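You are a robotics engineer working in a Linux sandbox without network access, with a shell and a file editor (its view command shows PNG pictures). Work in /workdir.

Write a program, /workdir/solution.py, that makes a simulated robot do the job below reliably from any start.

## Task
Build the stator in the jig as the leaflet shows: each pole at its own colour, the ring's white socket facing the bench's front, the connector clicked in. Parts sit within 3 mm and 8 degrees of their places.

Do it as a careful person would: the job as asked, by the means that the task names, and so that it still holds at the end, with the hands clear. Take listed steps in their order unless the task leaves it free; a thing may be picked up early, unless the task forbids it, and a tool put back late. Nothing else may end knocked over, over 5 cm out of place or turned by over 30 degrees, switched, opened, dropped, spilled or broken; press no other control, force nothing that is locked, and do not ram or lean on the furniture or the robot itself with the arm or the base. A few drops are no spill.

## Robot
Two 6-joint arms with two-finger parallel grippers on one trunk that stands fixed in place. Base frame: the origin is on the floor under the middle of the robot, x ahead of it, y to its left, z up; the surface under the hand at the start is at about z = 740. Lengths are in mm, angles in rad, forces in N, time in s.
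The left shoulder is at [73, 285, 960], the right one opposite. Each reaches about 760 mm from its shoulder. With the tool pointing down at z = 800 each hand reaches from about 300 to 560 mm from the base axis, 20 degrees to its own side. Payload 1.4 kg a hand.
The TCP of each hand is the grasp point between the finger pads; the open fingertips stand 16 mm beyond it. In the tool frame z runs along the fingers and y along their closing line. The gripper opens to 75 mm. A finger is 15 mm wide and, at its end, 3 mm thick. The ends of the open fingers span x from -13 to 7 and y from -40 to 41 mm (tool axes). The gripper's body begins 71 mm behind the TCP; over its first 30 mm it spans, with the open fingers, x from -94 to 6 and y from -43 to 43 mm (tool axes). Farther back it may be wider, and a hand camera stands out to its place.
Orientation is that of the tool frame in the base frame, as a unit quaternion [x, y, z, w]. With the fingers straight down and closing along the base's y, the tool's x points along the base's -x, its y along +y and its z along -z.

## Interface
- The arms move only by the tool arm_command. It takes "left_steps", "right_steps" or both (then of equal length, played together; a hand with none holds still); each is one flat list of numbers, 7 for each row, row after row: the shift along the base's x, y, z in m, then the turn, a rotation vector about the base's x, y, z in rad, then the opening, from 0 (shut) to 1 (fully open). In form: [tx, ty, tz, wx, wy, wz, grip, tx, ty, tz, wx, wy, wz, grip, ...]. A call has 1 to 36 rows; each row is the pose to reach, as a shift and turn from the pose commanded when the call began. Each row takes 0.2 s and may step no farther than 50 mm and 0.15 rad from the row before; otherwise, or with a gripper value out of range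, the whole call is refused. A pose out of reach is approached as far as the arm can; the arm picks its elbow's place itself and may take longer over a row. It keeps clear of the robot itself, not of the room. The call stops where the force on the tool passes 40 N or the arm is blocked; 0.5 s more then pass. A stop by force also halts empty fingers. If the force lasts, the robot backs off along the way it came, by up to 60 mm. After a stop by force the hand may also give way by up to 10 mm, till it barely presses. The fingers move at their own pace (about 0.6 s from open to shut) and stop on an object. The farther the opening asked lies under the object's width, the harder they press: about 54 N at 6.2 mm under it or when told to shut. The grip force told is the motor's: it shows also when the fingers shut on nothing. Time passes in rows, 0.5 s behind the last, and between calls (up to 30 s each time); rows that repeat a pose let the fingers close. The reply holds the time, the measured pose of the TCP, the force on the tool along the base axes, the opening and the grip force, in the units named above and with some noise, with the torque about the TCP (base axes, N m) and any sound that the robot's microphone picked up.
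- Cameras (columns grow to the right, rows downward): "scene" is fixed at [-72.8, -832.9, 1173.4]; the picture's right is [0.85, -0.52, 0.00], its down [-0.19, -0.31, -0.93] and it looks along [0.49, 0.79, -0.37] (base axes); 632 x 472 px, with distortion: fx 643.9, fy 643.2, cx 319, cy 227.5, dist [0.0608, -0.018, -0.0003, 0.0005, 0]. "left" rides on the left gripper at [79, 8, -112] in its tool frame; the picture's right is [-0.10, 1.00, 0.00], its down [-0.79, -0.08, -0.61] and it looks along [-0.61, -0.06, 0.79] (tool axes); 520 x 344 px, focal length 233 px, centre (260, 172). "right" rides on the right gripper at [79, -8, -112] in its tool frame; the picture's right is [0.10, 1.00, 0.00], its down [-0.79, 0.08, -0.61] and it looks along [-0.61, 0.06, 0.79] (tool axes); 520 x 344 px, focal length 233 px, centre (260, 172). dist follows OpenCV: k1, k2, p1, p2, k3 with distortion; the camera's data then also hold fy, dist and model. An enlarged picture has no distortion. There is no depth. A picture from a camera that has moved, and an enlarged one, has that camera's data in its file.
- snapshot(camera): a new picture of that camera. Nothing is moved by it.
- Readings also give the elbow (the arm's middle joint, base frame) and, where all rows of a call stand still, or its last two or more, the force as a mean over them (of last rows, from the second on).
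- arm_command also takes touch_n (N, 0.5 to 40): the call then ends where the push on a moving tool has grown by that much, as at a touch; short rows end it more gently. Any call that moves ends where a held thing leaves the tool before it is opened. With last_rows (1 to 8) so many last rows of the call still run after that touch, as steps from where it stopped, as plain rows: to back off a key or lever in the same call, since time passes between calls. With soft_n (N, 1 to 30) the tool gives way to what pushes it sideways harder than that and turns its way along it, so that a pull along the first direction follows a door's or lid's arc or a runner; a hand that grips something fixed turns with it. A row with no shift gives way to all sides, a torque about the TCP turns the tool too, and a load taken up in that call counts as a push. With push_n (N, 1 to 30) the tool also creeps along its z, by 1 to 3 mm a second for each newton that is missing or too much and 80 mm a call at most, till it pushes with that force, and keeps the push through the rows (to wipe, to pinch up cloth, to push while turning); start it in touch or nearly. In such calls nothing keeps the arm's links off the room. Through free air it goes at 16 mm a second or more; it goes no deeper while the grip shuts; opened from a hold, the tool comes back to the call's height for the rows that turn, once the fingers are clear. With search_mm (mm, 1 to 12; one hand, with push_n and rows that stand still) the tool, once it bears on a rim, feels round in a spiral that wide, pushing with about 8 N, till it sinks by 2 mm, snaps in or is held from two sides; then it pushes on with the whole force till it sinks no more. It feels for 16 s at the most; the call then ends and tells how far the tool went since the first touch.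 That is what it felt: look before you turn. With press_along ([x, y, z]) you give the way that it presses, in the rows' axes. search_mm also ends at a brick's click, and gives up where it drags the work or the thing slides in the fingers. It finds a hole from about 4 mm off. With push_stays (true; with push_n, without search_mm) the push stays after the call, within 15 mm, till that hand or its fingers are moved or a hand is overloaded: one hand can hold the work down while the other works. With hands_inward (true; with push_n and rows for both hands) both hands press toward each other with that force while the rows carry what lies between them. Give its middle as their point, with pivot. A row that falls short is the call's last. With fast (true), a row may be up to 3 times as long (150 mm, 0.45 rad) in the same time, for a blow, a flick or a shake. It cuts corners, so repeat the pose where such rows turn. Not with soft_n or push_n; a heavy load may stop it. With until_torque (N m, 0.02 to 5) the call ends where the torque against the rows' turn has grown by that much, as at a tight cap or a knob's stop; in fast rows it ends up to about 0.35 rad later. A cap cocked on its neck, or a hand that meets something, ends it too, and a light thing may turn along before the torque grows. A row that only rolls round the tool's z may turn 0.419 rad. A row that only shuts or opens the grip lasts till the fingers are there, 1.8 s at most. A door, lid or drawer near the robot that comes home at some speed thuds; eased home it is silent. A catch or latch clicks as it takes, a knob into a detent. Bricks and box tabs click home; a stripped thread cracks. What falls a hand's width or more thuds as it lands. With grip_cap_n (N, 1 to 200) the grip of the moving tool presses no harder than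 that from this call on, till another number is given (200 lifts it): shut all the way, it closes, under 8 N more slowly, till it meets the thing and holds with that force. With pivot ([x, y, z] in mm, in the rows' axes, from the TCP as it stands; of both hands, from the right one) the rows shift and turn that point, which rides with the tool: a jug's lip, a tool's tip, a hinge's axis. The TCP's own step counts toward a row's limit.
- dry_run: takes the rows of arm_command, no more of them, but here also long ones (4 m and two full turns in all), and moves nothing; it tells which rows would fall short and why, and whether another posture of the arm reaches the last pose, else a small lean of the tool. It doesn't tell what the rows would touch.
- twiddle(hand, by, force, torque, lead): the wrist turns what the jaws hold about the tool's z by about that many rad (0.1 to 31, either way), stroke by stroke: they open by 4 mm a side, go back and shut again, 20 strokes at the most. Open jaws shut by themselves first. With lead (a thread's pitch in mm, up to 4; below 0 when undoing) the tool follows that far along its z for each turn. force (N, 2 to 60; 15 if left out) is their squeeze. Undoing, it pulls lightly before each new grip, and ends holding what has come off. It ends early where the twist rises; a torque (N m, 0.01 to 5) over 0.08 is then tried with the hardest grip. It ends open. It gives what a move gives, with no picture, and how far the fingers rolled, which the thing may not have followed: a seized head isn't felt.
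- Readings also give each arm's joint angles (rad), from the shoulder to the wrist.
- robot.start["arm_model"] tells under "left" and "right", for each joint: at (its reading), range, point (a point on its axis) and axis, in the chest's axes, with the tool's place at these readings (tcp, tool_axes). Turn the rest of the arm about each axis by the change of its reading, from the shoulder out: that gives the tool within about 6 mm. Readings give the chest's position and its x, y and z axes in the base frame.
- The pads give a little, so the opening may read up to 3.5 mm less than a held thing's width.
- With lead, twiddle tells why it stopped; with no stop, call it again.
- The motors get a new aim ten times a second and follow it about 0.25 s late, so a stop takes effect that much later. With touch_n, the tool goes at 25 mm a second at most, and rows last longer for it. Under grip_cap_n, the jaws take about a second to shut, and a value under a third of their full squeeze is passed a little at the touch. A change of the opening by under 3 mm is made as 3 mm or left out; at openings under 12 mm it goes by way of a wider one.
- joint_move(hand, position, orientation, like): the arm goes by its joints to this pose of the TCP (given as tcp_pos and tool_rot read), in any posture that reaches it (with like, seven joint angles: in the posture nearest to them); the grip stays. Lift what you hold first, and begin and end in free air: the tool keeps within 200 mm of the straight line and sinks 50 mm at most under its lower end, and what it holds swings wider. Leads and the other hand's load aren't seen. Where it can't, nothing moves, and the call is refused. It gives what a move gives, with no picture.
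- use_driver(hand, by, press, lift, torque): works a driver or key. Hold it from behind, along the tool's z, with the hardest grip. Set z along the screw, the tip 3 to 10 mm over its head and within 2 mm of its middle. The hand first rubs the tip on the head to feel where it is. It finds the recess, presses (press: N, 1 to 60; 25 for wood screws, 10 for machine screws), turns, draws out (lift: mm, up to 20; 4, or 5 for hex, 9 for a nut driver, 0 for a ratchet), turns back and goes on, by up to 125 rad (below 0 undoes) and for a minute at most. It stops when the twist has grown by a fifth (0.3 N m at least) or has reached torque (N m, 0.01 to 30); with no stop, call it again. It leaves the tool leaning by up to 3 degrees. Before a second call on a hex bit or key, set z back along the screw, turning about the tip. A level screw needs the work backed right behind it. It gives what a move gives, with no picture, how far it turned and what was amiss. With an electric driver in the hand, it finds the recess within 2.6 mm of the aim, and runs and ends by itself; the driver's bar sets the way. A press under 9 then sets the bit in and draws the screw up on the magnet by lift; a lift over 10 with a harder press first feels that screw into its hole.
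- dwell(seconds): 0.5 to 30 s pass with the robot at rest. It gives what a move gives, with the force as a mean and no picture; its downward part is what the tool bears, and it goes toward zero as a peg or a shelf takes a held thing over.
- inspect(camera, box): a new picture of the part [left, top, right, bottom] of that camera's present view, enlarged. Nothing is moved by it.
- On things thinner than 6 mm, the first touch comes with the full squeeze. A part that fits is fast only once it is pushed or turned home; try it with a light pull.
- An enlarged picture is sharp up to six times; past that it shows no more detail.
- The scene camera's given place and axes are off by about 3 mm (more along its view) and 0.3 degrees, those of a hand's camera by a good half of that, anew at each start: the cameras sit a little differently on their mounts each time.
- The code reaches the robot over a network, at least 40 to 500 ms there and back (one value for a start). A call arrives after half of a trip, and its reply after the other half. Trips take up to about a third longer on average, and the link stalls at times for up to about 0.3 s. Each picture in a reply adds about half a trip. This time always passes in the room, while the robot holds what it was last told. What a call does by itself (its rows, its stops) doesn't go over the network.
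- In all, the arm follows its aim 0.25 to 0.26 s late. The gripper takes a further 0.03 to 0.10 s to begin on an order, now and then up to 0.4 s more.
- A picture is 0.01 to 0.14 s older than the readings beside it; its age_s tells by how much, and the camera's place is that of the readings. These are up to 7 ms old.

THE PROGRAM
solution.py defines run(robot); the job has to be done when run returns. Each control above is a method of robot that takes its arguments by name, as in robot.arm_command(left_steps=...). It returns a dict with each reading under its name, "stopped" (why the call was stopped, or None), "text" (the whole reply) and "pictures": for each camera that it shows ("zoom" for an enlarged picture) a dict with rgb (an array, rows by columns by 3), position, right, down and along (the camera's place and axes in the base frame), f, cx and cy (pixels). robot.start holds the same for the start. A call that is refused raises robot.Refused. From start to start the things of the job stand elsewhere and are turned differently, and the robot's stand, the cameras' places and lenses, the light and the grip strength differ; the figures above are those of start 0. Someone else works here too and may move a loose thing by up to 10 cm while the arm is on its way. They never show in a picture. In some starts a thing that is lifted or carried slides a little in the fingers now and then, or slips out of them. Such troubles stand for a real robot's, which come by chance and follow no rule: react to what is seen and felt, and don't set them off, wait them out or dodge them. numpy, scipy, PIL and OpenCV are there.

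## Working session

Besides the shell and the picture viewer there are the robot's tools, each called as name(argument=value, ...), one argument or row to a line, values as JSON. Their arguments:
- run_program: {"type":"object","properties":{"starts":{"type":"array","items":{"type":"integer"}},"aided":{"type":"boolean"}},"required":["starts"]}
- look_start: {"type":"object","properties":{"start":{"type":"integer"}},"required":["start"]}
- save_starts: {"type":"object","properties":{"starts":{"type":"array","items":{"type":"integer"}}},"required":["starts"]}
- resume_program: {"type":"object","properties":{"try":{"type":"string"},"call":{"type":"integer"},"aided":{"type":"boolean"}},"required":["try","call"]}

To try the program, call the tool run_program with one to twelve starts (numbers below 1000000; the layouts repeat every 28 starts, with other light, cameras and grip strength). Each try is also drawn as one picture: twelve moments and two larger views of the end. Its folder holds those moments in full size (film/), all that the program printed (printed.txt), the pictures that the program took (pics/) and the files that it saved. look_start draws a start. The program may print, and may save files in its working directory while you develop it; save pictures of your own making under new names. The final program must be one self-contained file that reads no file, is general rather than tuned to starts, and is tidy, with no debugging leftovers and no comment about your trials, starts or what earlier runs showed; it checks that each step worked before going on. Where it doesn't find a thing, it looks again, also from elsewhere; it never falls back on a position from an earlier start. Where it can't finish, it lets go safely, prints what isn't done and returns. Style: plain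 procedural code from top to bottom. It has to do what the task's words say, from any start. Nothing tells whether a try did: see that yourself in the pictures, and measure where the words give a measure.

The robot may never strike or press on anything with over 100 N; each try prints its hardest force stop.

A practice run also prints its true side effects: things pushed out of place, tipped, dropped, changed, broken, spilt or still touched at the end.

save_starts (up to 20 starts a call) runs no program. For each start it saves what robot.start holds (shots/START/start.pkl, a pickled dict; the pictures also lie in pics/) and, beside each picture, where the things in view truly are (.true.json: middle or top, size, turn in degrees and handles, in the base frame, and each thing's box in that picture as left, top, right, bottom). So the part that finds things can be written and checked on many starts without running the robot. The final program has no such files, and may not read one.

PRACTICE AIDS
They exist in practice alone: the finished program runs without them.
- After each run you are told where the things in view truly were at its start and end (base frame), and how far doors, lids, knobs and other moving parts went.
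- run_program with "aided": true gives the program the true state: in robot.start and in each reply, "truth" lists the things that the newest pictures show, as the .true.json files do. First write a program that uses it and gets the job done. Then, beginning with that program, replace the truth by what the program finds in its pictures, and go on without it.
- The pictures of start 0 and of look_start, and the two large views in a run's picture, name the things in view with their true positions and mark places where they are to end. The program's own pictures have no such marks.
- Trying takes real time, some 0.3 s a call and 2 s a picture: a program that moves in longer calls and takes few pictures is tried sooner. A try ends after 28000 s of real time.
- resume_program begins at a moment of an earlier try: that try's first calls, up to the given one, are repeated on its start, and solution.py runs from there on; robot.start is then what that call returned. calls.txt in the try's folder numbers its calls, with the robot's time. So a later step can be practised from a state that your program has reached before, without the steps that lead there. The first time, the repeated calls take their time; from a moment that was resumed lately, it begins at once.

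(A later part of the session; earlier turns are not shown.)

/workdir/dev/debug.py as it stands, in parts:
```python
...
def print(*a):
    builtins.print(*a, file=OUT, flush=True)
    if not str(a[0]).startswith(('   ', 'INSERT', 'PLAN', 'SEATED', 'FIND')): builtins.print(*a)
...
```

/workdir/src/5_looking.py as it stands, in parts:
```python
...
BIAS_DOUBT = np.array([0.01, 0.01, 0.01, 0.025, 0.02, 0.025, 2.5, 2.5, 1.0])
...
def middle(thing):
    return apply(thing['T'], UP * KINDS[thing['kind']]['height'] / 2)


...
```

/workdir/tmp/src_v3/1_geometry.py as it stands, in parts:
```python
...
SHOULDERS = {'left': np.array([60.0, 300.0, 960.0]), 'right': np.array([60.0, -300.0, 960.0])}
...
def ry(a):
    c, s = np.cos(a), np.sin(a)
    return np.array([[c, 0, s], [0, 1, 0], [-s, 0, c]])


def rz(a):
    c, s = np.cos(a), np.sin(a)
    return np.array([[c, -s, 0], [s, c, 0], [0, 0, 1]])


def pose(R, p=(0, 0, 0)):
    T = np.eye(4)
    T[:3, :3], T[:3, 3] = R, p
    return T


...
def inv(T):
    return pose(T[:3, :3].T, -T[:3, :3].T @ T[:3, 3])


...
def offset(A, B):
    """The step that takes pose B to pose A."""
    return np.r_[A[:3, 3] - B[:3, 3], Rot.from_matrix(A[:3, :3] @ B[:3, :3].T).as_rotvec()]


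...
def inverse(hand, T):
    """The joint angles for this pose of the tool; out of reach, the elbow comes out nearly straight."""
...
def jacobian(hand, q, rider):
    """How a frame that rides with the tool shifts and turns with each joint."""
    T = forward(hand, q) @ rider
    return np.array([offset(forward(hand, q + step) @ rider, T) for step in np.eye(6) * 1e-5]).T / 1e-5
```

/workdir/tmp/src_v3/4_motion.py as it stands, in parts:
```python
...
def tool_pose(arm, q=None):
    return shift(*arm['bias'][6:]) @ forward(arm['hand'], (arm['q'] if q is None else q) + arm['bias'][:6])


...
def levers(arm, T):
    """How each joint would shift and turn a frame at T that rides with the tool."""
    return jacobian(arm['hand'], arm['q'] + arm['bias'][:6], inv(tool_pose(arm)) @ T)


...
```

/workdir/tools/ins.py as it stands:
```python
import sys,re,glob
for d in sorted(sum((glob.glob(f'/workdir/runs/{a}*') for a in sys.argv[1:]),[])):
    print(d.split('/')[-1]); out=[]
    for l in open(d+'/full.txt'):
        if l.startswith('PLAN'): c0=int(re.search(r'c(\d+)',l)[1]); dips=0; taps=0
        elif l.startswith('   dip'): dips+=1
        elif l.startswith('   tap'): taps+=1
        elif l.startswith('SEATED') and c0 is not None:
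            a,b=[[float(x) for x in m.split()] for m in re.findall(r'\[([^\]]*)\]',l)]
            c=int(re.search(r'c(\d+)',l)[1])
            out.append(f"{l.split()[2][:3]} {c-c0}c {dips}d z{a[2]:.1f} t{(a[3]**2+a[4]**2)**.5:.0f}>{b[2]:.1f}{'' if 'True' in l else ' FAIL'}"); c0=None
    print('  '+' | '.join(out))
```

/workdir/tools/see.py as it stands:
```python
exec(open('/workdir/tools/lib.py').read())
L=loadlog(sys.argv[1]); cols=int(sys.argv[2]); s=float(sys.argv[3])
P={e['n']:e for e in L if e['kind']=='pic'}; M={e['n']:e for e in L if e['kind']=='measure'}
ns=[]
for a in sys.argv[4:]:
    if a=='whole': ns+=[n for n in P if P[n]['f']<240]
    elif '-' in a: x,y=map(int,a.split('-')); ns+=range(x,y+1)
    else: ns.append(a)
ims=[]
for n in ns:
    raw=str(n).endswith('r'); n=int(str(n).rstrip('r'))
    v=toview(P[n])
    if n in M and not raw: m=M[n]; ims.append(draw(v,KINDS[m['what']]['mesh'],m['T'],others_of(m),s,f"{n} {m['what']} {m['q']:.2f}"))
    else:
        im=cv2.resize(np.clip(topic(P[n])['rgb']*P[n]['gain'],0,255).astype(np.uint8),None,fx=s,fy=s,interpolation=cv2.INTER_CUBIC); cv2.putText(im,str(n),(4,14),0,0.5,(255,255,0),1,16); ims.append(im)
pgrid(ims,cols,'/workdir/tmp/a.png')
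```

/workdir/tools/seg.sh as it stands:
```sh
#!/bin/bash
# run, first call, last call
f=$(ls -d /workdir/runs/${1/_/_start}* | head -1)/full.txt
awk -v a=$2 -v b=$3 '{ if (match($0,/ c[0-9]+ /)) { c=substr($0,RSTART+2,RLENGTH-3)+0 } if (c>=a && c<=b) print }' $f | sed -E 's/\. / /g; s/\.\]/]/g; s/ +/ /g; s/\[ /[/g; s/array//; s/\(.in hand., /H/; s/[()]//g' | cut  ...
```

```bash
cd /workdir && cat > tmp/b4.py <<'E'
exec(open('/workdir/tools/lib.py').read())
D=pickle.load(open('/workdir/tmp/bias.pkl','rb'))
def prior(hand,big,tcp,sh):
    q=inverse(hand,pose(ry(np.pi),(430,100 if hand=='left' else -100,800)))
    J=jacobian(hand,q,np.eye(4))[:3]
    P=np.zeros((9,9)); P[:6,:6]=np.linalg.inv(np.eye(6)/big**2+J.T@J/tcp**2); P[6:,6:]=np.diag([sh,sh,1.])**2
    return P
def upd(arm,rider,known,P,noise,mask=slice(None),its=3):
    b0=arm['bias'].copy()
    for _ in range(its):
        seen=tool_pose(arm)@rider; H=np.c_[levers(arm,seen),np.eye(6)[:,:3]]
        K=P@H.T@np.linalg.inv(H@P@H.T+np.diag(noise)**2)
        arm['bias']=b0+K@(offset(known,seen)+H@(arm['bias']-b0))
    return P-K@H@P
EX=[0.02]*3+[0.0003]*3
def sim(snap,mode,big=0.05,tcp=5,sh=3):
    E={True:[],False:[]}; F=[]
    for r,(seq,tr,J) in D.items():
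        arms={h:dict(hand=h,bias=np.zeros(9),last=np.zeros(9),P=prior(h,big,tcp,sh) if mode else np.diag(BIAS_DOUBT**2)) for h in SHOULDERS}; K=None; k=0
        for what,h,q,rider,ident,n in seq[:400]:
            arm=arms[h]; arm['q']=q; T=tool_pose(arm)@rider
            if what=='jig':
                if K is None:
                    yaw=np.arctan2(T[1,0],T[0,0]); yaw=np.round(yaw/(np.pi/2))*np.pi/2 if snap else yaw; K=pose(rz(yaw),(*T[:2,3],754))
                    if mode:
                        upd(arm,rider,K,arm['P'],[999,999,2,.004,.004,.004 if snap else 99]); T=tool_pose(arm)@rider; K=pose(rz(yaw if snap else np.arctan2(T[1,0],T[0,0])),(*T[:2,3],754)); arm['bias']*=0
                    F.append(np.linalg.norm(K[:2,3]-J))
                if mode==2:
                    arm['bias']=arm['last'].copy()
                    if ident: arm['P']=upd(arm,rider,K,arm['P'],[2,2,2,.004,.004,.004]); arm['last']=arm['bias'].copy()
                    upd(arm,rider,K,np.diag(BIAS_DOUBT**2),EX,its=2)
                elif mode==3:
                    upd(arm,rider,K,arm['P'],EX); arm['P']=np.diag(BIAS_DOUBT**2)
                else: upd(arm,rider,K,arm['P'],EX,its=2)
            elif what in tr:
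                p=middle({'kind':what,'T':T})[:2]-K[:2,3]+J; e=np.linalg.norm(tr[what][:,:2]-p,axis=1).min()
                if e<35 and (ident and n<50 or not ident): E[ident].append(e)
    print(snap,mode,big,tcp,sh,'survey',np.percentile(E[True],[50,75,90,97,100]).round(1),'pick',np.percentile(E[False],[50,75,90]).round(1),'frame',np.round(F))
sim(0,0); sim(1,0); sim(1,1); sim(0,1); sim(1,2); sim(0,2); sim(1,3)
E
python3 tmp/b4.py
```

```text
0 0 0.05 5 3 survey [ 5.8 10.1 14.3 19.5 27.8] pick [3.6 6.4 9.3] frame [ 4.  9.  6. 14. 11. 11.  6. 13. 15.]
1 0 0.05 5 3 survey [ 1.4  1.9  3.4  6.  10.9] pick [2.6 4.4 7.2] frame [ 4.  9.  6. 14. 11. 11.  6. 13. 15.]
1 1 0.05 5 3 survey [1.4 1.8 2.4 6.7 8.8] pick [2.7 4.  5.6] frame [ 0. 10.  2.  6.  3.  6.  6.  5.  6.]
0 1 0.05 5 3 survey [ 5.1  9.3 14.1 21.7 24.5] pick [ 3.7  5.4 10.7] frame [2. 7. 3. 6. 5. 9. 6. 3. 6.]
1 2 0.05 5 3 survey [1.4 1.8 2.4 6.8 8. ] pick [2.2 3.4 5.3] frame [ 0. 10.  2.  6.  3.  6.  6.  5.  6.]
0 2 0.05 5 3 survey [ 5.1  9.3 14.1 21.7 24.5] pick [ 3.5  5.4 10.7] frame [2. 7. 3. 6. 5. 9. 6. 3. 6.]
1 3 0.05 5 3 survey [1.4 1.8 2.4 6.7 8.8] pick [2.7 4.2 5.9] frame [ 0. 10.  2.  6.  3.  6.  6.  5.  6.]
```

```bash
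cd /workdir && tools/seg.sh 024_29 560 795 140 | grep -E '^(PLAN| dip|INSERT| at)' | awk '{print}' | sed -E 's/([0-9]\.[0-9])[0-9]/\1/g' | cut -c1-60 | paste - - | column -t -s$'\t'
```

```text
bash: column: command not found
```

```bash
cd /workdir && tools/seg.sh 024_29 560 795 140 | grep -E '^(PLAN| dip|INSERT| at)' | sed -E 's/([0-9]\.[0-9])[0-9]/\1/g; s/ at //' | cut -c1-50 | paste - - -
```

```text
PLAN c560 connector [403.6 -333.8 744.4] up [1 0 -	#339 [0.9 1.8 25.3 1.0 -1.0 0.1] 	#342 [-0.8 0.3 12.7 0.1 0.0 0.0] 
#346 [-0.6 -0.9 10.2 -0.2 0.2 0.1] 	#349 [0.0 0.0 5.6 0.1 0.4 0.2] 	#353 [-0.8 2.3 4.8 -0.3 0.9 7.3 ] 
#356 [-4.7 -2.1 9.9 -0.7 0.5 0.5 ] 	#360 [-4.9 -1.5 8.2 -0.1 8 1.8] 	#364 [-2.2 -0.2 7.1 -0.7 0.3 0.2] 
#368 [-2.1 -2.1 8.2 -1.1 0.1 0.5] 	#372 [-1.7 -1.7 7.9 -1.0 0.0 0.6] 	 dip c618 7.0 [0 14 0 -5 2 -1]
#375 [-0.7 -0.4 3.8 -0.6 -0.3 0.6] 	#378 [-4.4 -1.6 3.7 -0.7 1.4 -0.5] 	#382 [-3.4 -2.2 7.6 -0.7 0.9 -0.3] 
#385 [-3.2 -3.2 9.7 -0.8 0.7 0.0] 	#389 [-2.7 -1.5 8.6 -0.0 0.4 0.1] 	#393 [-1.8 -1.3 7.4 -0.4 0.1 -0.1] 
 dip c645 6.7 [0 10 0 -2 0 -1]	#396 [-0.8 -0.1 3.7 -0.0 -0.1 -0.1] 	#399 [-4.4 -1.7 3.8 -0.8 1.2 -0.4] 
#403 [-3.5 -0.6 6.7 -0.4 0.9 -0.4] 	#407 [-1.5 -1.3 7.5 -0.4 0.2 -0.1 ] 	 dip c663 6.7 [0 12 0 -2 2 -1]
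#410 [-0.1 0.1 3.0 0.0 -0.1 -0.1] 	#413 [-1.1 2.0 2.3 -0.1 1 6.5 ] 	#416 [-1.3 1.7 2.3 -0.1 1.0 6.5] 
#419 [-0.6 -0.7 5.2 -0.4 0.1 0.4] 	#422 [-0.2 -1.3 6.9 -0.7 -0.1 0.3] 	 dip c683 6.9 [0 15 0 0 0 -2]
#425 [1.1 0.8 1.1 0.0 -0.5 0.4] 	INSERT c686 True	PLAN c698 connector [345.0 -148.7 744.0] up [1 -0 
PLAN c717 connector [317.5 -132.6 742.6] up [1 -0.	#449 [6.4 1.4 27.5 0.5 -0.4 -5.8] 	#452 [-1.1 3.5 26.3 -0.1 -0.3 3.4] 
#455 [1.1 -0.4 25.1 -0.7 -0.3 -2.2] 	#458 [0.7 2.6 11.4 0.0 -0.5 0.0] 	#461 [-0.2 -1.0 13.6 -0.3 0.1 0.5] 
#464 [-0.2 -0.9 8.5 -0.3 -0.0 0.2 ] 	#467 [-1.0 0.5 6.5 -0.3 0.1 4.2] 	#470 [-1.9 -3.4 8.8 -2.8 0.3 -1.6] 
#473 [-1.7 -2 6.3 -0.4 0.2 -4.2] 	#476 [-1.6 -1.4 8.9 1.5 0.2 -2.0] 	#479 [-1.2 0.5 7.8 1.7 0.1 2.2] 
#482 [-1.0 0.3 7.7 0.2 0.2 5.5] 	#485 [-1.1 -2.5 5.4 -0.3 0.1 -4 ] 	#488 [-1.3 -1.1 7.5 1.9 0.0 -1.8] 
 dip c786 6.5 [2 18 0 0 2 -2]	#491 [0.4 3.7 0.5 2.7 -0.5 4.8] 	INSERT c789 True
```

```bash
cd /workdir && grep -E '#[0-9]+ ring q' runs/024_start29/full.txt | head -22 | sed -E 's/\. / /g; s/ +/ /g; s/\(.in hand.*/H/' | cut -c1-70 | paste - -; grep 'SEATED.*ring' runs/024_start29/full.txt;  python3 tools/see.py 024_29 3 0.95 349 353 425 449 482 485
```

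```text
 #285 ring q=0.87 [-0.57 -0.65 -1.58 -0.31 0.25 9.81] 	 #286 ring q=0.94 [-0.05 -0.18 -0.13 -0.17 0.02 3.23] 
 #287 ring q=0.90 [ 1.24 0.35 0.53 0.04 -0.15 0.11] 	 #288 ring q=0.92 [-0.63 -0.58 0.07 -0.03 0.06 -0.23] 
 #289 ring q=0.92 [ 0.65 0.39 -0.01 -0.04 -0.11 0.1 ] 	 #290 ring q=0.92 [-0.23 0.02 0.12 0.03 0.22 0.07] H
 #291 ring q=0.98 [ 0.01 -0.02 -0.02 -0 -0.02 -0.07] H	 #293 ring q=0.94 [-0.01 -0 0 -0.01 0.06 -0 ] H
 #295 ring q=0.95 [ 0.01 -0 -0.01 0 -0.03 0 ] H	 #297 ring q=0.96 [-0 0.01 0.01 -0.01 0.01 -0 ] H
 #299 ring q=0.92 [-0.01 0.03 0.04 0.04 0.02 0.01] H	 #302 ring q=0.91 [-1.37 -0.59 -1.44 0.05 0.03 -0.48] 
 #339 ring q=0.32 [-0.89 0.08 -0.01 -0 0 -6.84] 	 #342 ring q=0.00 [-19248.51 -592.52 -2713.98 -0 0.01 -6.88] 
 #346 ring q=0.34 [-0.69 -0.13 0.87 0.01 0.02 -7.66] 	 #349 ring q=0.00 [-26888.33 -1161.78 -5271.63 -0 0.01 -6.88] 
 #353 ring q=0.64 [-0.99 -0.01 0.12 -0.05 -0.03 -7.56] 	 #356 ring q=0.42 [ 0.06 0.19 0.9 0.02 -0.02 -6.08] 
 #360 ring q=0.40 [ 0.09 0.1 0.94 0.02 -0 -6.08] 	 #364 ring q=0.00 [-4211.57 580.6 -154.06 0 -0 -6.88] 
 #368 ring q=0.00 [-1695.47 306.26 -28.86 -0 0 6.88] 	 #372 ring q=0.00 [-625.86 110.97 -5.27 0 0 0 ] 
SEATED c512 ring True released at [-1.76 -0.56 -0.02  0.17  1.22 -0.77] now [-1.37 -0.61 -1.44  0.05  0.03 -0.48]
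```

View /workdir/tmp/a.png

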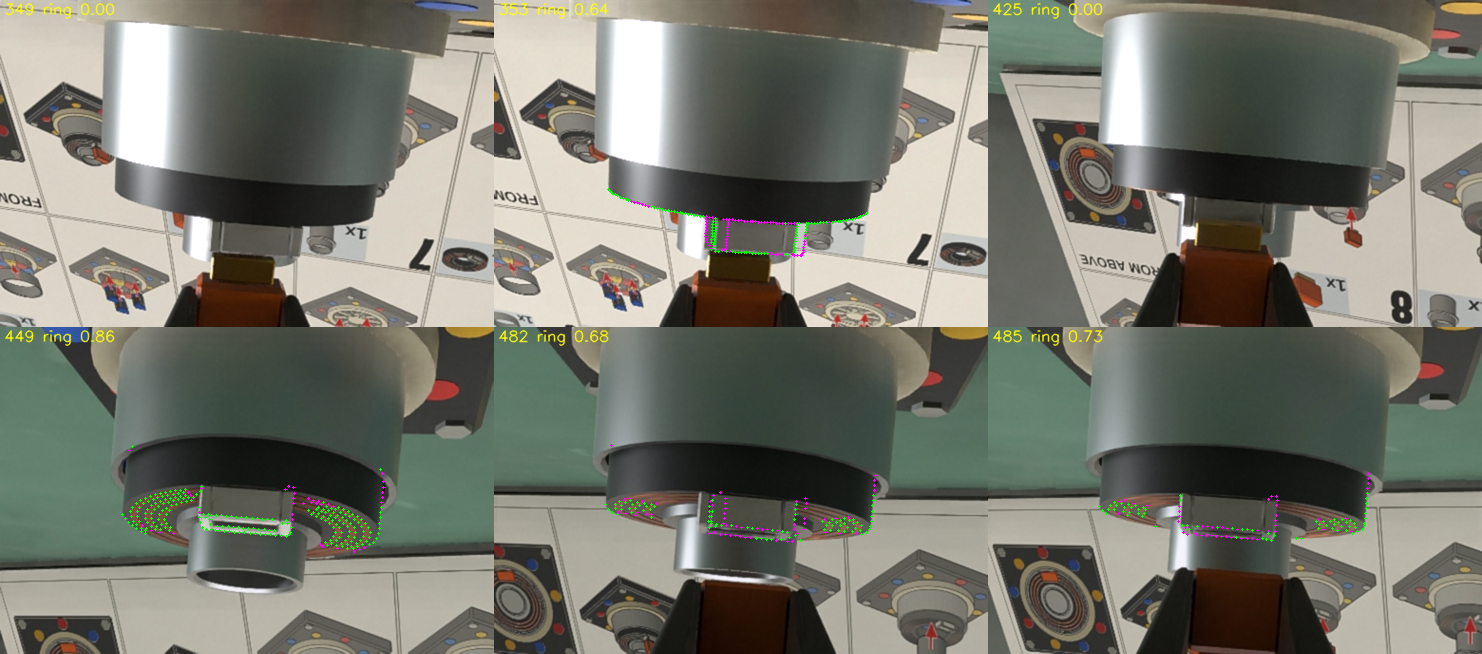

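```bash
cd /workdir && for s in 2 3 4 7 12 13; do f=runs/024_start$s/full.txt; n=$(grep -n 'PLAN.*connector' $f | head -1 | cut -d: -f1); echo "== $s"; tail -n +$n $f | grep -E -A5 '^(   dip)' | grep -E '^(     at)' | sed -E 's/\. / /g; s/ +/ /g; s/([0-9]\.[0-9])[0-9]/\1/g' | tr '\n' ' '; echo; tail -n +$n $f | grep SEATED | sed -E 's/\. / /g; s/ +/ /g; s/released at \[[^]]*\]//; s/([0-9]\.[0-9])[0-9]/\1/g; s/SEATED//' | tr '\n' ' '; echo; done; python3 tools/ins.py 024 | cut -c1-420
```

```text
== 2
 at #397 [ 2 -1.9 2.0 0.0 0 -4.7]  
 c697 connector True  now [-2.7 -0.7 0.5 -0.0 -0.0 0.8]  c721 ring True  now [ 1.7 0.9 -1.7 -0.3 0.2 0.2]  c722 can True  now [ 0.2 0.2 0.0 -0.1 -0.1 0.7]  c723 connector True  now [ 0.8 -0.1 0.6 0.0 -0.7 -0.1] 
== 3
 at #368 [ 0.7 0.1 3.0 -0.1 -1.1 0.1 ]  
 c654 connector True  now [-1.4 1.1 0.2 -0.0 0.0 -0.2 ]  c678 ring False  now [ 1.2 -0.5 -2 -0.0 0.0 1.0]  c679 can True  now [ 1.0 0.2 -0.0 0.1 -0.1 0.1]  c680 connector True  now [ 0.1 -0.2 -0.0 0.1 0.0 0.0]  c687 ring False  now [ 1.5 -1.2 -1.6 0.0 0.1 7.5] 
== 4
 at #374 [-0.5 -0.1 2.8 -0.4 1.8 -0.7]  
 c654 connector True  now [ 0.1 1.8 0.1 -0.0 0.1 1.6]  c681 ring True  now [-0.9 0.2 -1.7 0.1 0.1 0.2]  c682 can True  now [-0.9 0.4 -0.1 -0.0 -0.0 -0.9]  c683 connector True  now [-0.2 -0.1 0 0 -0.0 -0.1] 
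== 7
 at #439 [ 0.2 -0.3 3.5 0.3 0.0 0.4]  
 c761 connector True  now [-0.5 -0.6 -0.0 -0.0 0.1 -3.1]  c784 ring True  now [-0.5 -0.7 -1.4 0.3 0.3 -1.6]  c785 can True  now [-1.3 -0.3 0.2 0.1 0.0 -0.0]  c786 connector True  now [ 0.2 0.1 0.1 -0.1 0.1 0.3] 
== 12
 at #469 [ 0.5 0.2 0.1 -0.6 -0.0 0.5]  
 c816 connector True  now [-0.0 1.1 0.1 -0.0 0.2 0.7]  c845 ring False  now [-0.3 -0.7 -2.1 -0.1 0.1 -1.0]  c846 can True  now [-1.0 -0.6 0.1 -0.0 -0.2 0.2]  c847 connector True  now [ 0.6 -0.2 0.1 0.4 -0.3 0.1]  c852 ring True  now [-0.4 -1.5 -1.4 0.1 0.1 -0.9] 
== 13
 at #394 [ 0.7 0.3 0.9 0.3 -0.7 -0.9]  
 c676 connector True  now [-1.5 0.0 0.6 -0.1 0.0 -0.9]  c700 ring True  now [ 0.2 -0.6 -1.5 -0.1 0.1 -2.5]  c701 can True  now [ 0.3 -1.0 -0.0 0.0 -0.1 0.5]  c702 connector False  now [0 0 0 0 0 0.]  c707 connector False  now [0 0 0 0 0 0.] 
024_start12
  red 39c 1d z2.3 t0>-0.3 | red 36c 1d z-0.4 t0>-0.6 | red 56c 1d z-0.4 t0>-0.6 | yel 37c 1d z-0.1 t1>-0.1 | red 8c 0d z-0.6 t0>-0.8 | yel 33c 1d z4.4 t1>0.2 | yel 65c 2d z3.7 t0>-0.2 | blu 33c 1d z2.8 t2>0.2 | blu 45c 1d z1.5 t0>0.0 | blu 41c 1d z0.4 t1>-0.1 | she 44c 1d z-1.0 t0>-1.2 | rin 34c 1d z0.4 t1>-0.8 | can 61c 1d z-0.3 t0>-0.3 | con 67c 1d z0.5 t1>0.2
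024_start13
  red 38c 1d z-0.8 t0>-0.6 | red 37c 1d z-0.1 t0>-0.2 | red 49c 1d z-0.1 t0>-0.2 | yel 43c 1d z4.2 t1>-0.5 | yel 40c 1d z3.6 t1>0.1 | yel 40c 1d z2.4 t2>-0.3 | blu 35c 1d z4.1 t1>-0.1 | blu 47c 1d z3.5 t2>-0.2 | blu 32c 1d z0.8 t0>0.1 | she 37c 1d z-0.6 t0>-0.7 | rin 25c 1d z0.6 t1>-1.2 | can 37c 1d z-0.2 t0>-0.2 | con 75c 1d z1.6 t1>0.6
024_start2
  red 37c 1d z-0.4 t0>-0.2 | red 44c 1d z-0.3 t0>-0.4 | red 46c 1d z-0.4 t0>-0.6 | yel 29c 1d z4.2 t1>0.3 | yel 38c 1d z-0.1 t0>-0.3 | yel 64c 2d z0.2 t0>-0.0 | blu 43c 1d z1.7 t0>1.7 | blu 34c 1d z0.8 t0>0.3 | blu 34c 1d z-0.1 t1>0.0 | she 42c 1d z-0.6 t0>-1.1 | rin 25c 1d z1.1 t1>-1.2 | can 40c 1d z1.1 t0>-0.4 | con 79c 1d z1.8 t1>0.5
024_start29
  red 36c 1d z-0.1 t1>-0.2 | red 34c 1d z2.8 t1>-0.6 | red 38c 1d z-1.3 t1>-0.4 | yel 28c 1d z2.3 t1>-0.3 | yel 36c 1d z1.9 t2>-0.2 | yel 28c 1d z3.5 t1>-0.4 | blu 46c 1d z3.4 t1>0.0 | red 8c 0d z-0.6 t0>-0.9 | blu 42c 1d z2.8 t1>-0.5 | blu 37c 1d z0.1 t0>-0.0 | she 32c 1d z-0.7 t0>-1.1 | rin 33c 1d z-0.0 t1>-1.4 | can 48c 2d z-0.3 t0>-0.2 | con 130c 4d z1.9 t1>0.0 FAIL | con 76c 1d z0.7 t3>-1.4 FAIL
024_start3
  red 42c 1d z2.0 t0>-0.3 | red 29c 1d z2.4 t2>-1.0 | red 33c 1d z-0.7 t0>-0.7 | yel 27c 1d z3.6 t2>-0.0 | yel 34c 1d z3.0 t1>-0.5 | yel 40c 1d z0.1 t1>-0.4 | blu 29c 1d z2.8 t1>-0.2 | blu 37c 1d z0.5 t1>0.1 | blu 61c 1d z2.7 t2>2.8 FAIL | she 37c 1d z-0.8 t0>-1.4 | rin 33c 1d z-0.9 t0>-1.2 | can 43c 1d z2.4 t0>0.1 | con 39c 1d z0.4 t0>0.3
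024_start4
  red 36c 1d z2.2 t2>0.2 | red 34c 1d z-0.5 t0>-0.5 | red 44c 1d z-0.8 t0>-0.8 | yel 34c 1d z2.1 t1>-0.2 | red 20c 0d z-0.5 t0>-0.4 | yel 38c 1d z4.4 t1>-0.6 | yel 36c 1d z3.2 t1>-0.1 | blu 37c 1d z4.1 t1>-0.3 | blu 31c 1d z4.3 t0>0.1 | blu 41c 1d z4.1 t2>-0.1 | she 47c 1d z-0.7 t0>-1.3 | rin 38c 1d z-0.8 t0>-1.5 | can 46c 1d z-0.3 t0>-0.1 | con 44c 1d z0.4 t0>0.2
024_start5
  red 44c 1d z-0.5 t0>-0.2 | red 42c 0d z-0.2 t0>-0.9 | red 8c 0d z-0.9 t0>-0.7 | red 5c 0d z-0.7 t0>-0.8 | red 5c 0d z-0.8 t0>-0.8
024_start7
  red 38c 1d z2.5 t3>-0.2 | red 34c 1d z-0.5 t0>-0.4 | red 46c 1d z-1.4 t2>-0.3 | yel 36c 1d z4.1 t1>-0.3 | yel 31c 1d z-0.1 t0>0.4 | yel 39c 1d z0.2 t0>-0.2 | blu 37c 1d z3.8 t4>0.1 | red 66c 3d z-0.3 t0>-0.1 | blu 39c 1d z3.9 t1>-0.1 | blu 44c 1d z4.2 t1>0.1 | she 43c 1d z-0.5 t0>-0.7 | rin 42c 1d z-0.3 t1>-1.0 | can 49c 1d z-0.3 t0>-0.1 | con 41c 1d z0.0 t0>-0.0
```

```bash
cd /workdir && wc -l src/*.py && cat src/1_geometry.py src/2_shapes.py
```

```text
  104 src/1_geometry.py
  151 src/2_shapes.py
  244 src/3_pictures.py
  158 src/4_motion.py
  131 src/5_looking.py
  145 src/6_finding.py
  201 src/7_planning.py
  111 src/8_survey.py
  194 src/9_handling.py
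  164 src/a_job.py
 1603 total
"""Builds the nine-pole stator in its jig, guided by the hand cameras.

Each part is located by drawing a model of it onto enlarged pictures. The arms are soft and their joints stick, so
the last millimetres of every approach are made in small taps, with a new look after each. Lengths are in mm.
"""
import contextlib
import itertools

import cv2
import numpy as np
from scipy.spatial.transform import Rotation as Rot

BENCH_Z = 740.0
UP = np.array([0.0, 0.0, 1.0])


# ---------------------------------------------------------------- poses and kinematics

SHOULDERS = {'left': np.array([60.0, 300.0, 960.0]), 'right': np.array([60.0, -300.0, 960.0])}
SHOULDER_OUT, UPPER_ARM, FOREARM, WRIST_LINK = 20.0, 264.0, 252.24, 74.0
STRAIGHT_ELBOW = 0.24017
WRIST = np.array([-44.0, 0.0, -166.3])
LIMITS = np.array([[-1.7, -1.536, 0.035, -1.536, -1.536, -2.059], [1.7, 2.059, 3.054, 1.536, 1.536, 2.059]])


def rx(a):
    c, s = np.cos(a), np.sin(a)
    return np.array([[1, 0, 0], [0, c, -s], [0, s, c]])


def ry(a):
    c, s = np.cos(a), np.sin(a)
    return np.array([[c, 0, s], [0, 1, 0], [-s, 0, c]])


def rz(a):
    c, s = np.cos(a), np.sin(a)
    return np.array([[c, -s, 0], [s, c, 0], [0, 0, 1]])


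def pose(R, p=(0, 0, 0)):
    T = np.eye(4)
    T[:3, :3], T[:3, 3] = R, p
    return T


def shift(x=0.0, y=0.0, z=0.0):
    return pose(np.eye(3), (x, y, z))


def inv(T):
    return pose(T[:3, :3].T, -T[:3, :3].T @ T[:3, 3])


def apply(T, points):
    return np.asarray(points) @ T[:3, :3].T + T[:3, 3]


def nudged(T, step):
    """The pose shifted, and turned about its own origin, along the base's axes."""
    return pose(Rot.from_rotvec(step[3:]).as_matrix() @ T[:3, :3], T[:3, 3] + step[:3])


def offset(A, B):
    """The step that takes pose B to pose A."""
    return np.r_[A[:3, 3] - B[:3, 3], Rot.from_matrix(A[:3, :3] @ B[:3, :3].T).as_rotvec()]


def apart(A, B):
    """The level distance between two poses."""
    return float(np.hypot(*(A - B)[:2, 3]))


def forward(hand, q):
    """The tool's pose at these six joint angles."""
    pitch = np.cumsum(q[1:4]) - [0, STRAIGHT_ELBOW, 0]
    links = np.array([UPPER_ARM, FOREARM, WRIST_LINK])
    wrist = rz(q[0]) @ [SHOULDER_OUT + links @ np.sin(pitch), 0, links @ np.cos(pitch)]
    R = rz(q[0]) @ ry(pitch[2]) @ rx(q[4]) @ rz(q[5])
    return pose(R, SHOULDERS[hand] + wrist - R @ WRIST)


def inverse(hand, T):
    """The joint angles for this pose of the tool; out of reach, the elbow comes out nearly straight."""
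    wrist = apply(T, WRIST) - SHOULDERS[hand]
    swing = np.arctan2(wrist[1], wrist[0])
    R = rz(-swing) @ T[:3, :3]
    pitch = np.arctan2(R[0, 2], R[2, 2]) % (2 * np.pi)
    out = np.hypot(wrist[0], wrist[1]) - SHOULDER_OUT - WRIST_LINK * np.sin(pitch)
    up = wrist[2] - WRIST_LINK * np.cos(pitch)
    cosine = (out ** 2 + up ** 2 - UPPER_ARM ** 2 - FOREARM ** 2) / (2 * UPPER_ARM * FOREARM)
    bend = np.arccos(min(max(cosine, -1), 0.995))
    lean = np.arctan2(out, up) - np.arctan2(FOREARM * np.sin(bend), UPPER_ARM + FOREARM * np.cos(bend))
    elbow = bend + STRAIGHT_ELBOW
    return np.array([swing, lean, elbow, pitch - lean - elbow,
                     np.arctan2(-R[1, 2], np.hypot(R[1, 0], R[1, 1])), np.arctan2(R[1, 0], R[1, 1])])


def jacobian(hand, q, rider):
    """How a frame that rides with the tool shifts and turns with each joint."""
    T = forward(hand, q) @ rider
    return np.array([offset(forward(hand, q + step) @ rider, T) for step in np.eye(6) * 1e-5]).T / 1e-5


# ---------------------------------------------------------------- shapes

# PLAIN and METAL have no colour to go by; METAL is looked for by its edges alone.
RED, YELLOW, BLUE, ORANGE, LIGHT, DARK, PLAIN, METAL, BENCH = range(9)


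def loft(rings, paints):
    """A mesh through closed outlines, listed from below; one paint for each band between two of them."""
    a = np.array(rings, float)
    b = np.roll(a, -1, 1)
    normal = np.cross(b[1:] - a[:-1], a[1:] - b[:-1])
    normal /= np.linalg.norm(normal, axis=2, keepdims=True) + 1e-12
    paint = np.repeat(np.array(paints)[:, None], a.shape[1], 1)
    upright = np.stack([a[:-1], a[1:], normal, np.roll(normal, 1, 1)], 2).reshape(-1, 4, 3)
    level = np.stack([a[1:-1], b[1:-1], normal[:-1], normal[1:]], 2).reshape(-1, 4, 3)
    return {'faces': np.concatenate([np.stack(t, 2).reshape(-1, 3, 3)
                                     for t in ((a[:-1], b[:-1], b[1:]), (a[:-1], b[1:], a[1:]))]),
            'normals': np.tile(normal.reshape(-1, 3), (2, 1)),
            'paints': np.tile(paint.ravel(), 2),
            'edges': np.concatenate([upright, level]),
            'seams': np.r_[np.zeros(len(upright), bool), (paint[:-1] != paint[1:]).ravel()]}


def joined(meshes):
    return {key: np.concatenate([m[key] for m in meshes]) for key in meshes[0]}


def moved(mesh, T):
    edges = mesh['edges'] @ T[:3, :3].T
    edges[:, :2] += T[:3, 3]
    return dict(mesh, faces=apply(T, mesh['faces']), normals=mesh['normals'] @ T[:3, :3].T, edges=edges)


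def turned(profile, paints, sides=36):
    """A solid of revolution from (radius, height) points."""
    a = np.arange(sides) * 2 * np.pi / sides
    return loft([np.c_[r * np.cos(a), r * np.sin(a), np.full(sides, z)] for r, z in profile], paints)


def stacked(levels, paint, top=None):
    """A closed solid through (outline, height) levels."""
    rings = [np.c_[outline, np.full(len(outline), z)] for outline, z in levels]
    ends = [np.tile(r.mean(0), (len(r), 1)) for r in (rings[0], rings[-1])]
    return loft([ends[0]] + rings + [ends[1]], [paint] * len(rings) + [paint if top is None else top])


def oblong(x0, x1, y0, y1):
    return [(x0, y0), (x1, y0), (x1, y1), (x0, y1)]


def block(x0, x1, y0, y1, z0, z1, bevel, paint, top=None):
    def outline(inset, c):
        a, b, d, e = x0 + inset, x1 - inset, y0 + inset, y1 - inset
        return [(a + c, d), (b - c, d), (b, d + c), (b, e - c), (b - c, e), (a + c, e), (a, e - c), (a, d + c)]
    small, full = outline(bevel, 0.01), outline(0, bevel)
    return stacked([(small, z0), (full, z0 + bevel), (full, z1 - bevel), (small, z1)], paint, top)


def pocket(k):
    """The pose of a pole in the jig's k-th pocket, counted from the front; its colour is k % 3."""
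    return pose(rz(np.radians(180 + 40 * k))) @ shift(20.15)


def jig_mesh():
    meshes = [block(-48.6, 48.6, -48.6, 48.6, -15, 0, 2, DARK),
              turned([(35.8, 0), (35.8, 7), (29, 7), (27.77, 5.5), (27.77, 0), (0, 0.02)], [LIGHT] * 4 + [DARK]),
              turned([(12.34, 0.03), (12.33, 0.03), (12.33, 5.5), (11.12, 7), (0, 7)], [DARK] + [LIGHT] * 3)]
    divider = stacked([(oblong(11, 29, -w, w), z) for w, z in ((1.02, 0.04), (1.02, 5.7), (0.73, 6))], LIGHT)
    for k in range(9):
        meshes.append(moved(turned([(4.96, 0), (4.96, 0.3), (0, 0.3)], [k % 3] * 2, 24), pocket(k) @ shift(22)))
        meshes.append(moved(divider, pose(rz(np.radians(40 * k)))))
    for x, y in itertools.product((-41.75, 41.75), repeat=2):
        meshes.append(moved(turned([(4.5, 0), (4.5, 1.5), (0, 1.5)], [PLAIN, LIGHT], 6), pose(rz(np.pi / 2), (x, y, 0))))
    return joined(meshes)


def pole_mesh(paint):
    head = [(-7.42, -4.4), (5.45, -9.07), (7, 0), (5.45, 9.07), (-7.42, 4.4)]
    foot = [(-7.11, -3.31), (5.7, -7.96), (6.95, 0), (5.7, 7.96), (-7.11, 3.31)]
    return joined([stacked([(foot, 0), (foot, 7)], paint), stacked([(head, 7), (head, 21.94)], PLAIN),
                   stacked([(head, 21.94), (head, 26)], paint)])


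def shell_mesh():
    return turned([(28.9, 0), (30.5, 0), (30.5, 23), (28.9, 23), (28, 22), (28, 1), (28.9, 0)], [METAL] * 6, 48)


def ring_mesh(socket_paint):
    tracks = [(r + side, 12.2) for r in (25.09, 22.09, 19.09) for side in (0.66, -0.66)]
    body = turned([(13.16, 0), (26.5, 0), (27.5, 1), (27.5, 12), *tracks, (14.2, 12), (13.16, 10.9), (13.16, 0),
                   (13.26, 0)], [DARK] * 3 + [DARK, ORANGE] * 3 + [DARK] * 4, 40)
    walls = [(2.35, 4.62, -6.35, 6.35), (-4.62, -2.35, -6.35, 6.35), (-4.62, 4.62, 6.35, 8.62),
             (-4.62, 4.62, -8.62, -6.35)]
    return joined([body] + [moved(block(*wall, -1, 6, 0.4, socket_paint), SOCKET) for wall in walls])


def can_mesh():
    return turned([(0, 0), (11.5, 0), (12.5, 1.2), (12.5, 26), (15.5, 26), (15.5, 28), (12.5, 28), (12.5, 38),
                   (11.3, 38), (10.3, 37), (10.3, 28), (0, 28)], [METAL] * 11)


def connector_mesh():
    return joined([block(-2, 2, -6, 6, 0.1, 6, 0.2, YELLOW), block(-4.5, 4.5, -8.5, 8.5, 5, 20, 1, ORANGE)])


def finger_mesh(gap):
    return joined([stacked([(oblong(back, 6, *sorted((side * gap / 2, side * (gap / 2 + thick)))), z)
                            for z, back, thick in FINGER], DARK) for side in (1, -1)])


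# A finger in the tool's frame: z, the x of its slanted back edge, and its thickness. Its front edge is at x = 6.
FINGER = np.array([(-38, -70, 18), (-14, -36, 8), (0, -22, 5.5), (16, -6.5, 3)])
SOCKET = shift(-21.82, 0, 12)
POLES = ('red pole', 'yellow pole', 'blue pole')
ORDER = POLES + ('shell', 'ring', 'can', 'connector')
# turns: in how many ways round its axis a thing looks the same.
KINDS = {name: dict(zip(('mesh', 'radius', 'height', 'count', 'turns'), facts)) for name, *facts in (
    ('jig', jig_mesh(), 56, 7, 1, 1),
    *((name, pole_mesh(paint), 10.6, 26, 3, 1) for paint, name in enumerate(POLES)),
    ('shell', shell_mesh(), 30.5, 23, 1, 12),
    ('ring', ring_mesh(LIGHT), 27.5, 12, 1, 1),
    ('can', can_mesh(), 12.5, 38, 1, 72),
    ('connector', connector_mesh(), 9.6, 20, 1, 2))}


def rest_way(up, *grips, raised=0):
    """One way for a thing to rest, in its own axes. Each grip is (axes, point, depth, width): the fingers close along
    one of the axes and reach to this depth under the point. All grips but the first are spare ones."""
    return {'up': up, 'grips': grips, 'raised': raised}


def lying_pole(up, axis, point, depth, width):
    return rest_way((*up, 0), ([(*axis, 0)], (*point, 19), depth, width), ([UP], (*point, 13), depth, 26))


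ROUND, ALONG_X, ALONG_Y = [rz(a)[0] for a in np.radians(range(0, 180, 15))], [(1, 0, 0)], [(0, 1, 0)]
SIDE_TO_CORNER = [([(-0.341, 0.94 * s, 0)], (2.54, -1.06 * s, 26), 9, 17) for s in (1, -1)]
LYING_POLE = ([lying_pole((0.341, 0.94 * s), (0.986, -0.168 * s), (0.2, 4.6 * s), 8, 15) for s in (1, -1)]
              + [lying_pole((-0.986, 0.168 * s), (0.168 * s, 0.986), (-3, 1.4 * s), 8.7, 17) for s in (1, -1)]
              + [lying_pole((1, 0), (0, 1), (7, 0), 9, 18)])
RESTS = {'jig': [rest_way(UP, raised=-1)],
         **{name: [rest_way(UP, (ALONG_X, (-0.2, 0, 26), depth, 14.4), *SIDE_TO_CORNER)] + LYING_POLE
            for name, depth in zip(POLES, (8, 5, 5))},
         'shell': [rest_way(UP, (ROUND, (0, 0, 23), 12, 61))],
         'ring': [rest_way(UP, (ROUND, (0, 0, 12), 7.5, 55))],
         'can': [rest_way(UP, (ROUND, (0, 0, 38), 8, 25)), rest_way((0.993, 0, 0.12), (ALONG_Y, (5, 0, 27.6), 11, 31))],
         'connector': [rest_way(UP, (ALONG_Y, (0, 0, 20), 9, 17), (ALONG_X, (0, 0, 20), 7, 9), raised=4),
                       rest_way((1, 0, 0), (ALONG_Y, (4.5, 0, 17), 7.2, 17), ([UP], (4.5, 0, 10), 7.2, 20)),
                       rest_way((0, 1, 0), (ALONG_X, (0, 8.5, 14), 11, 9), ([UP], (0, 8.5, 10), 11, 20))]}
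```

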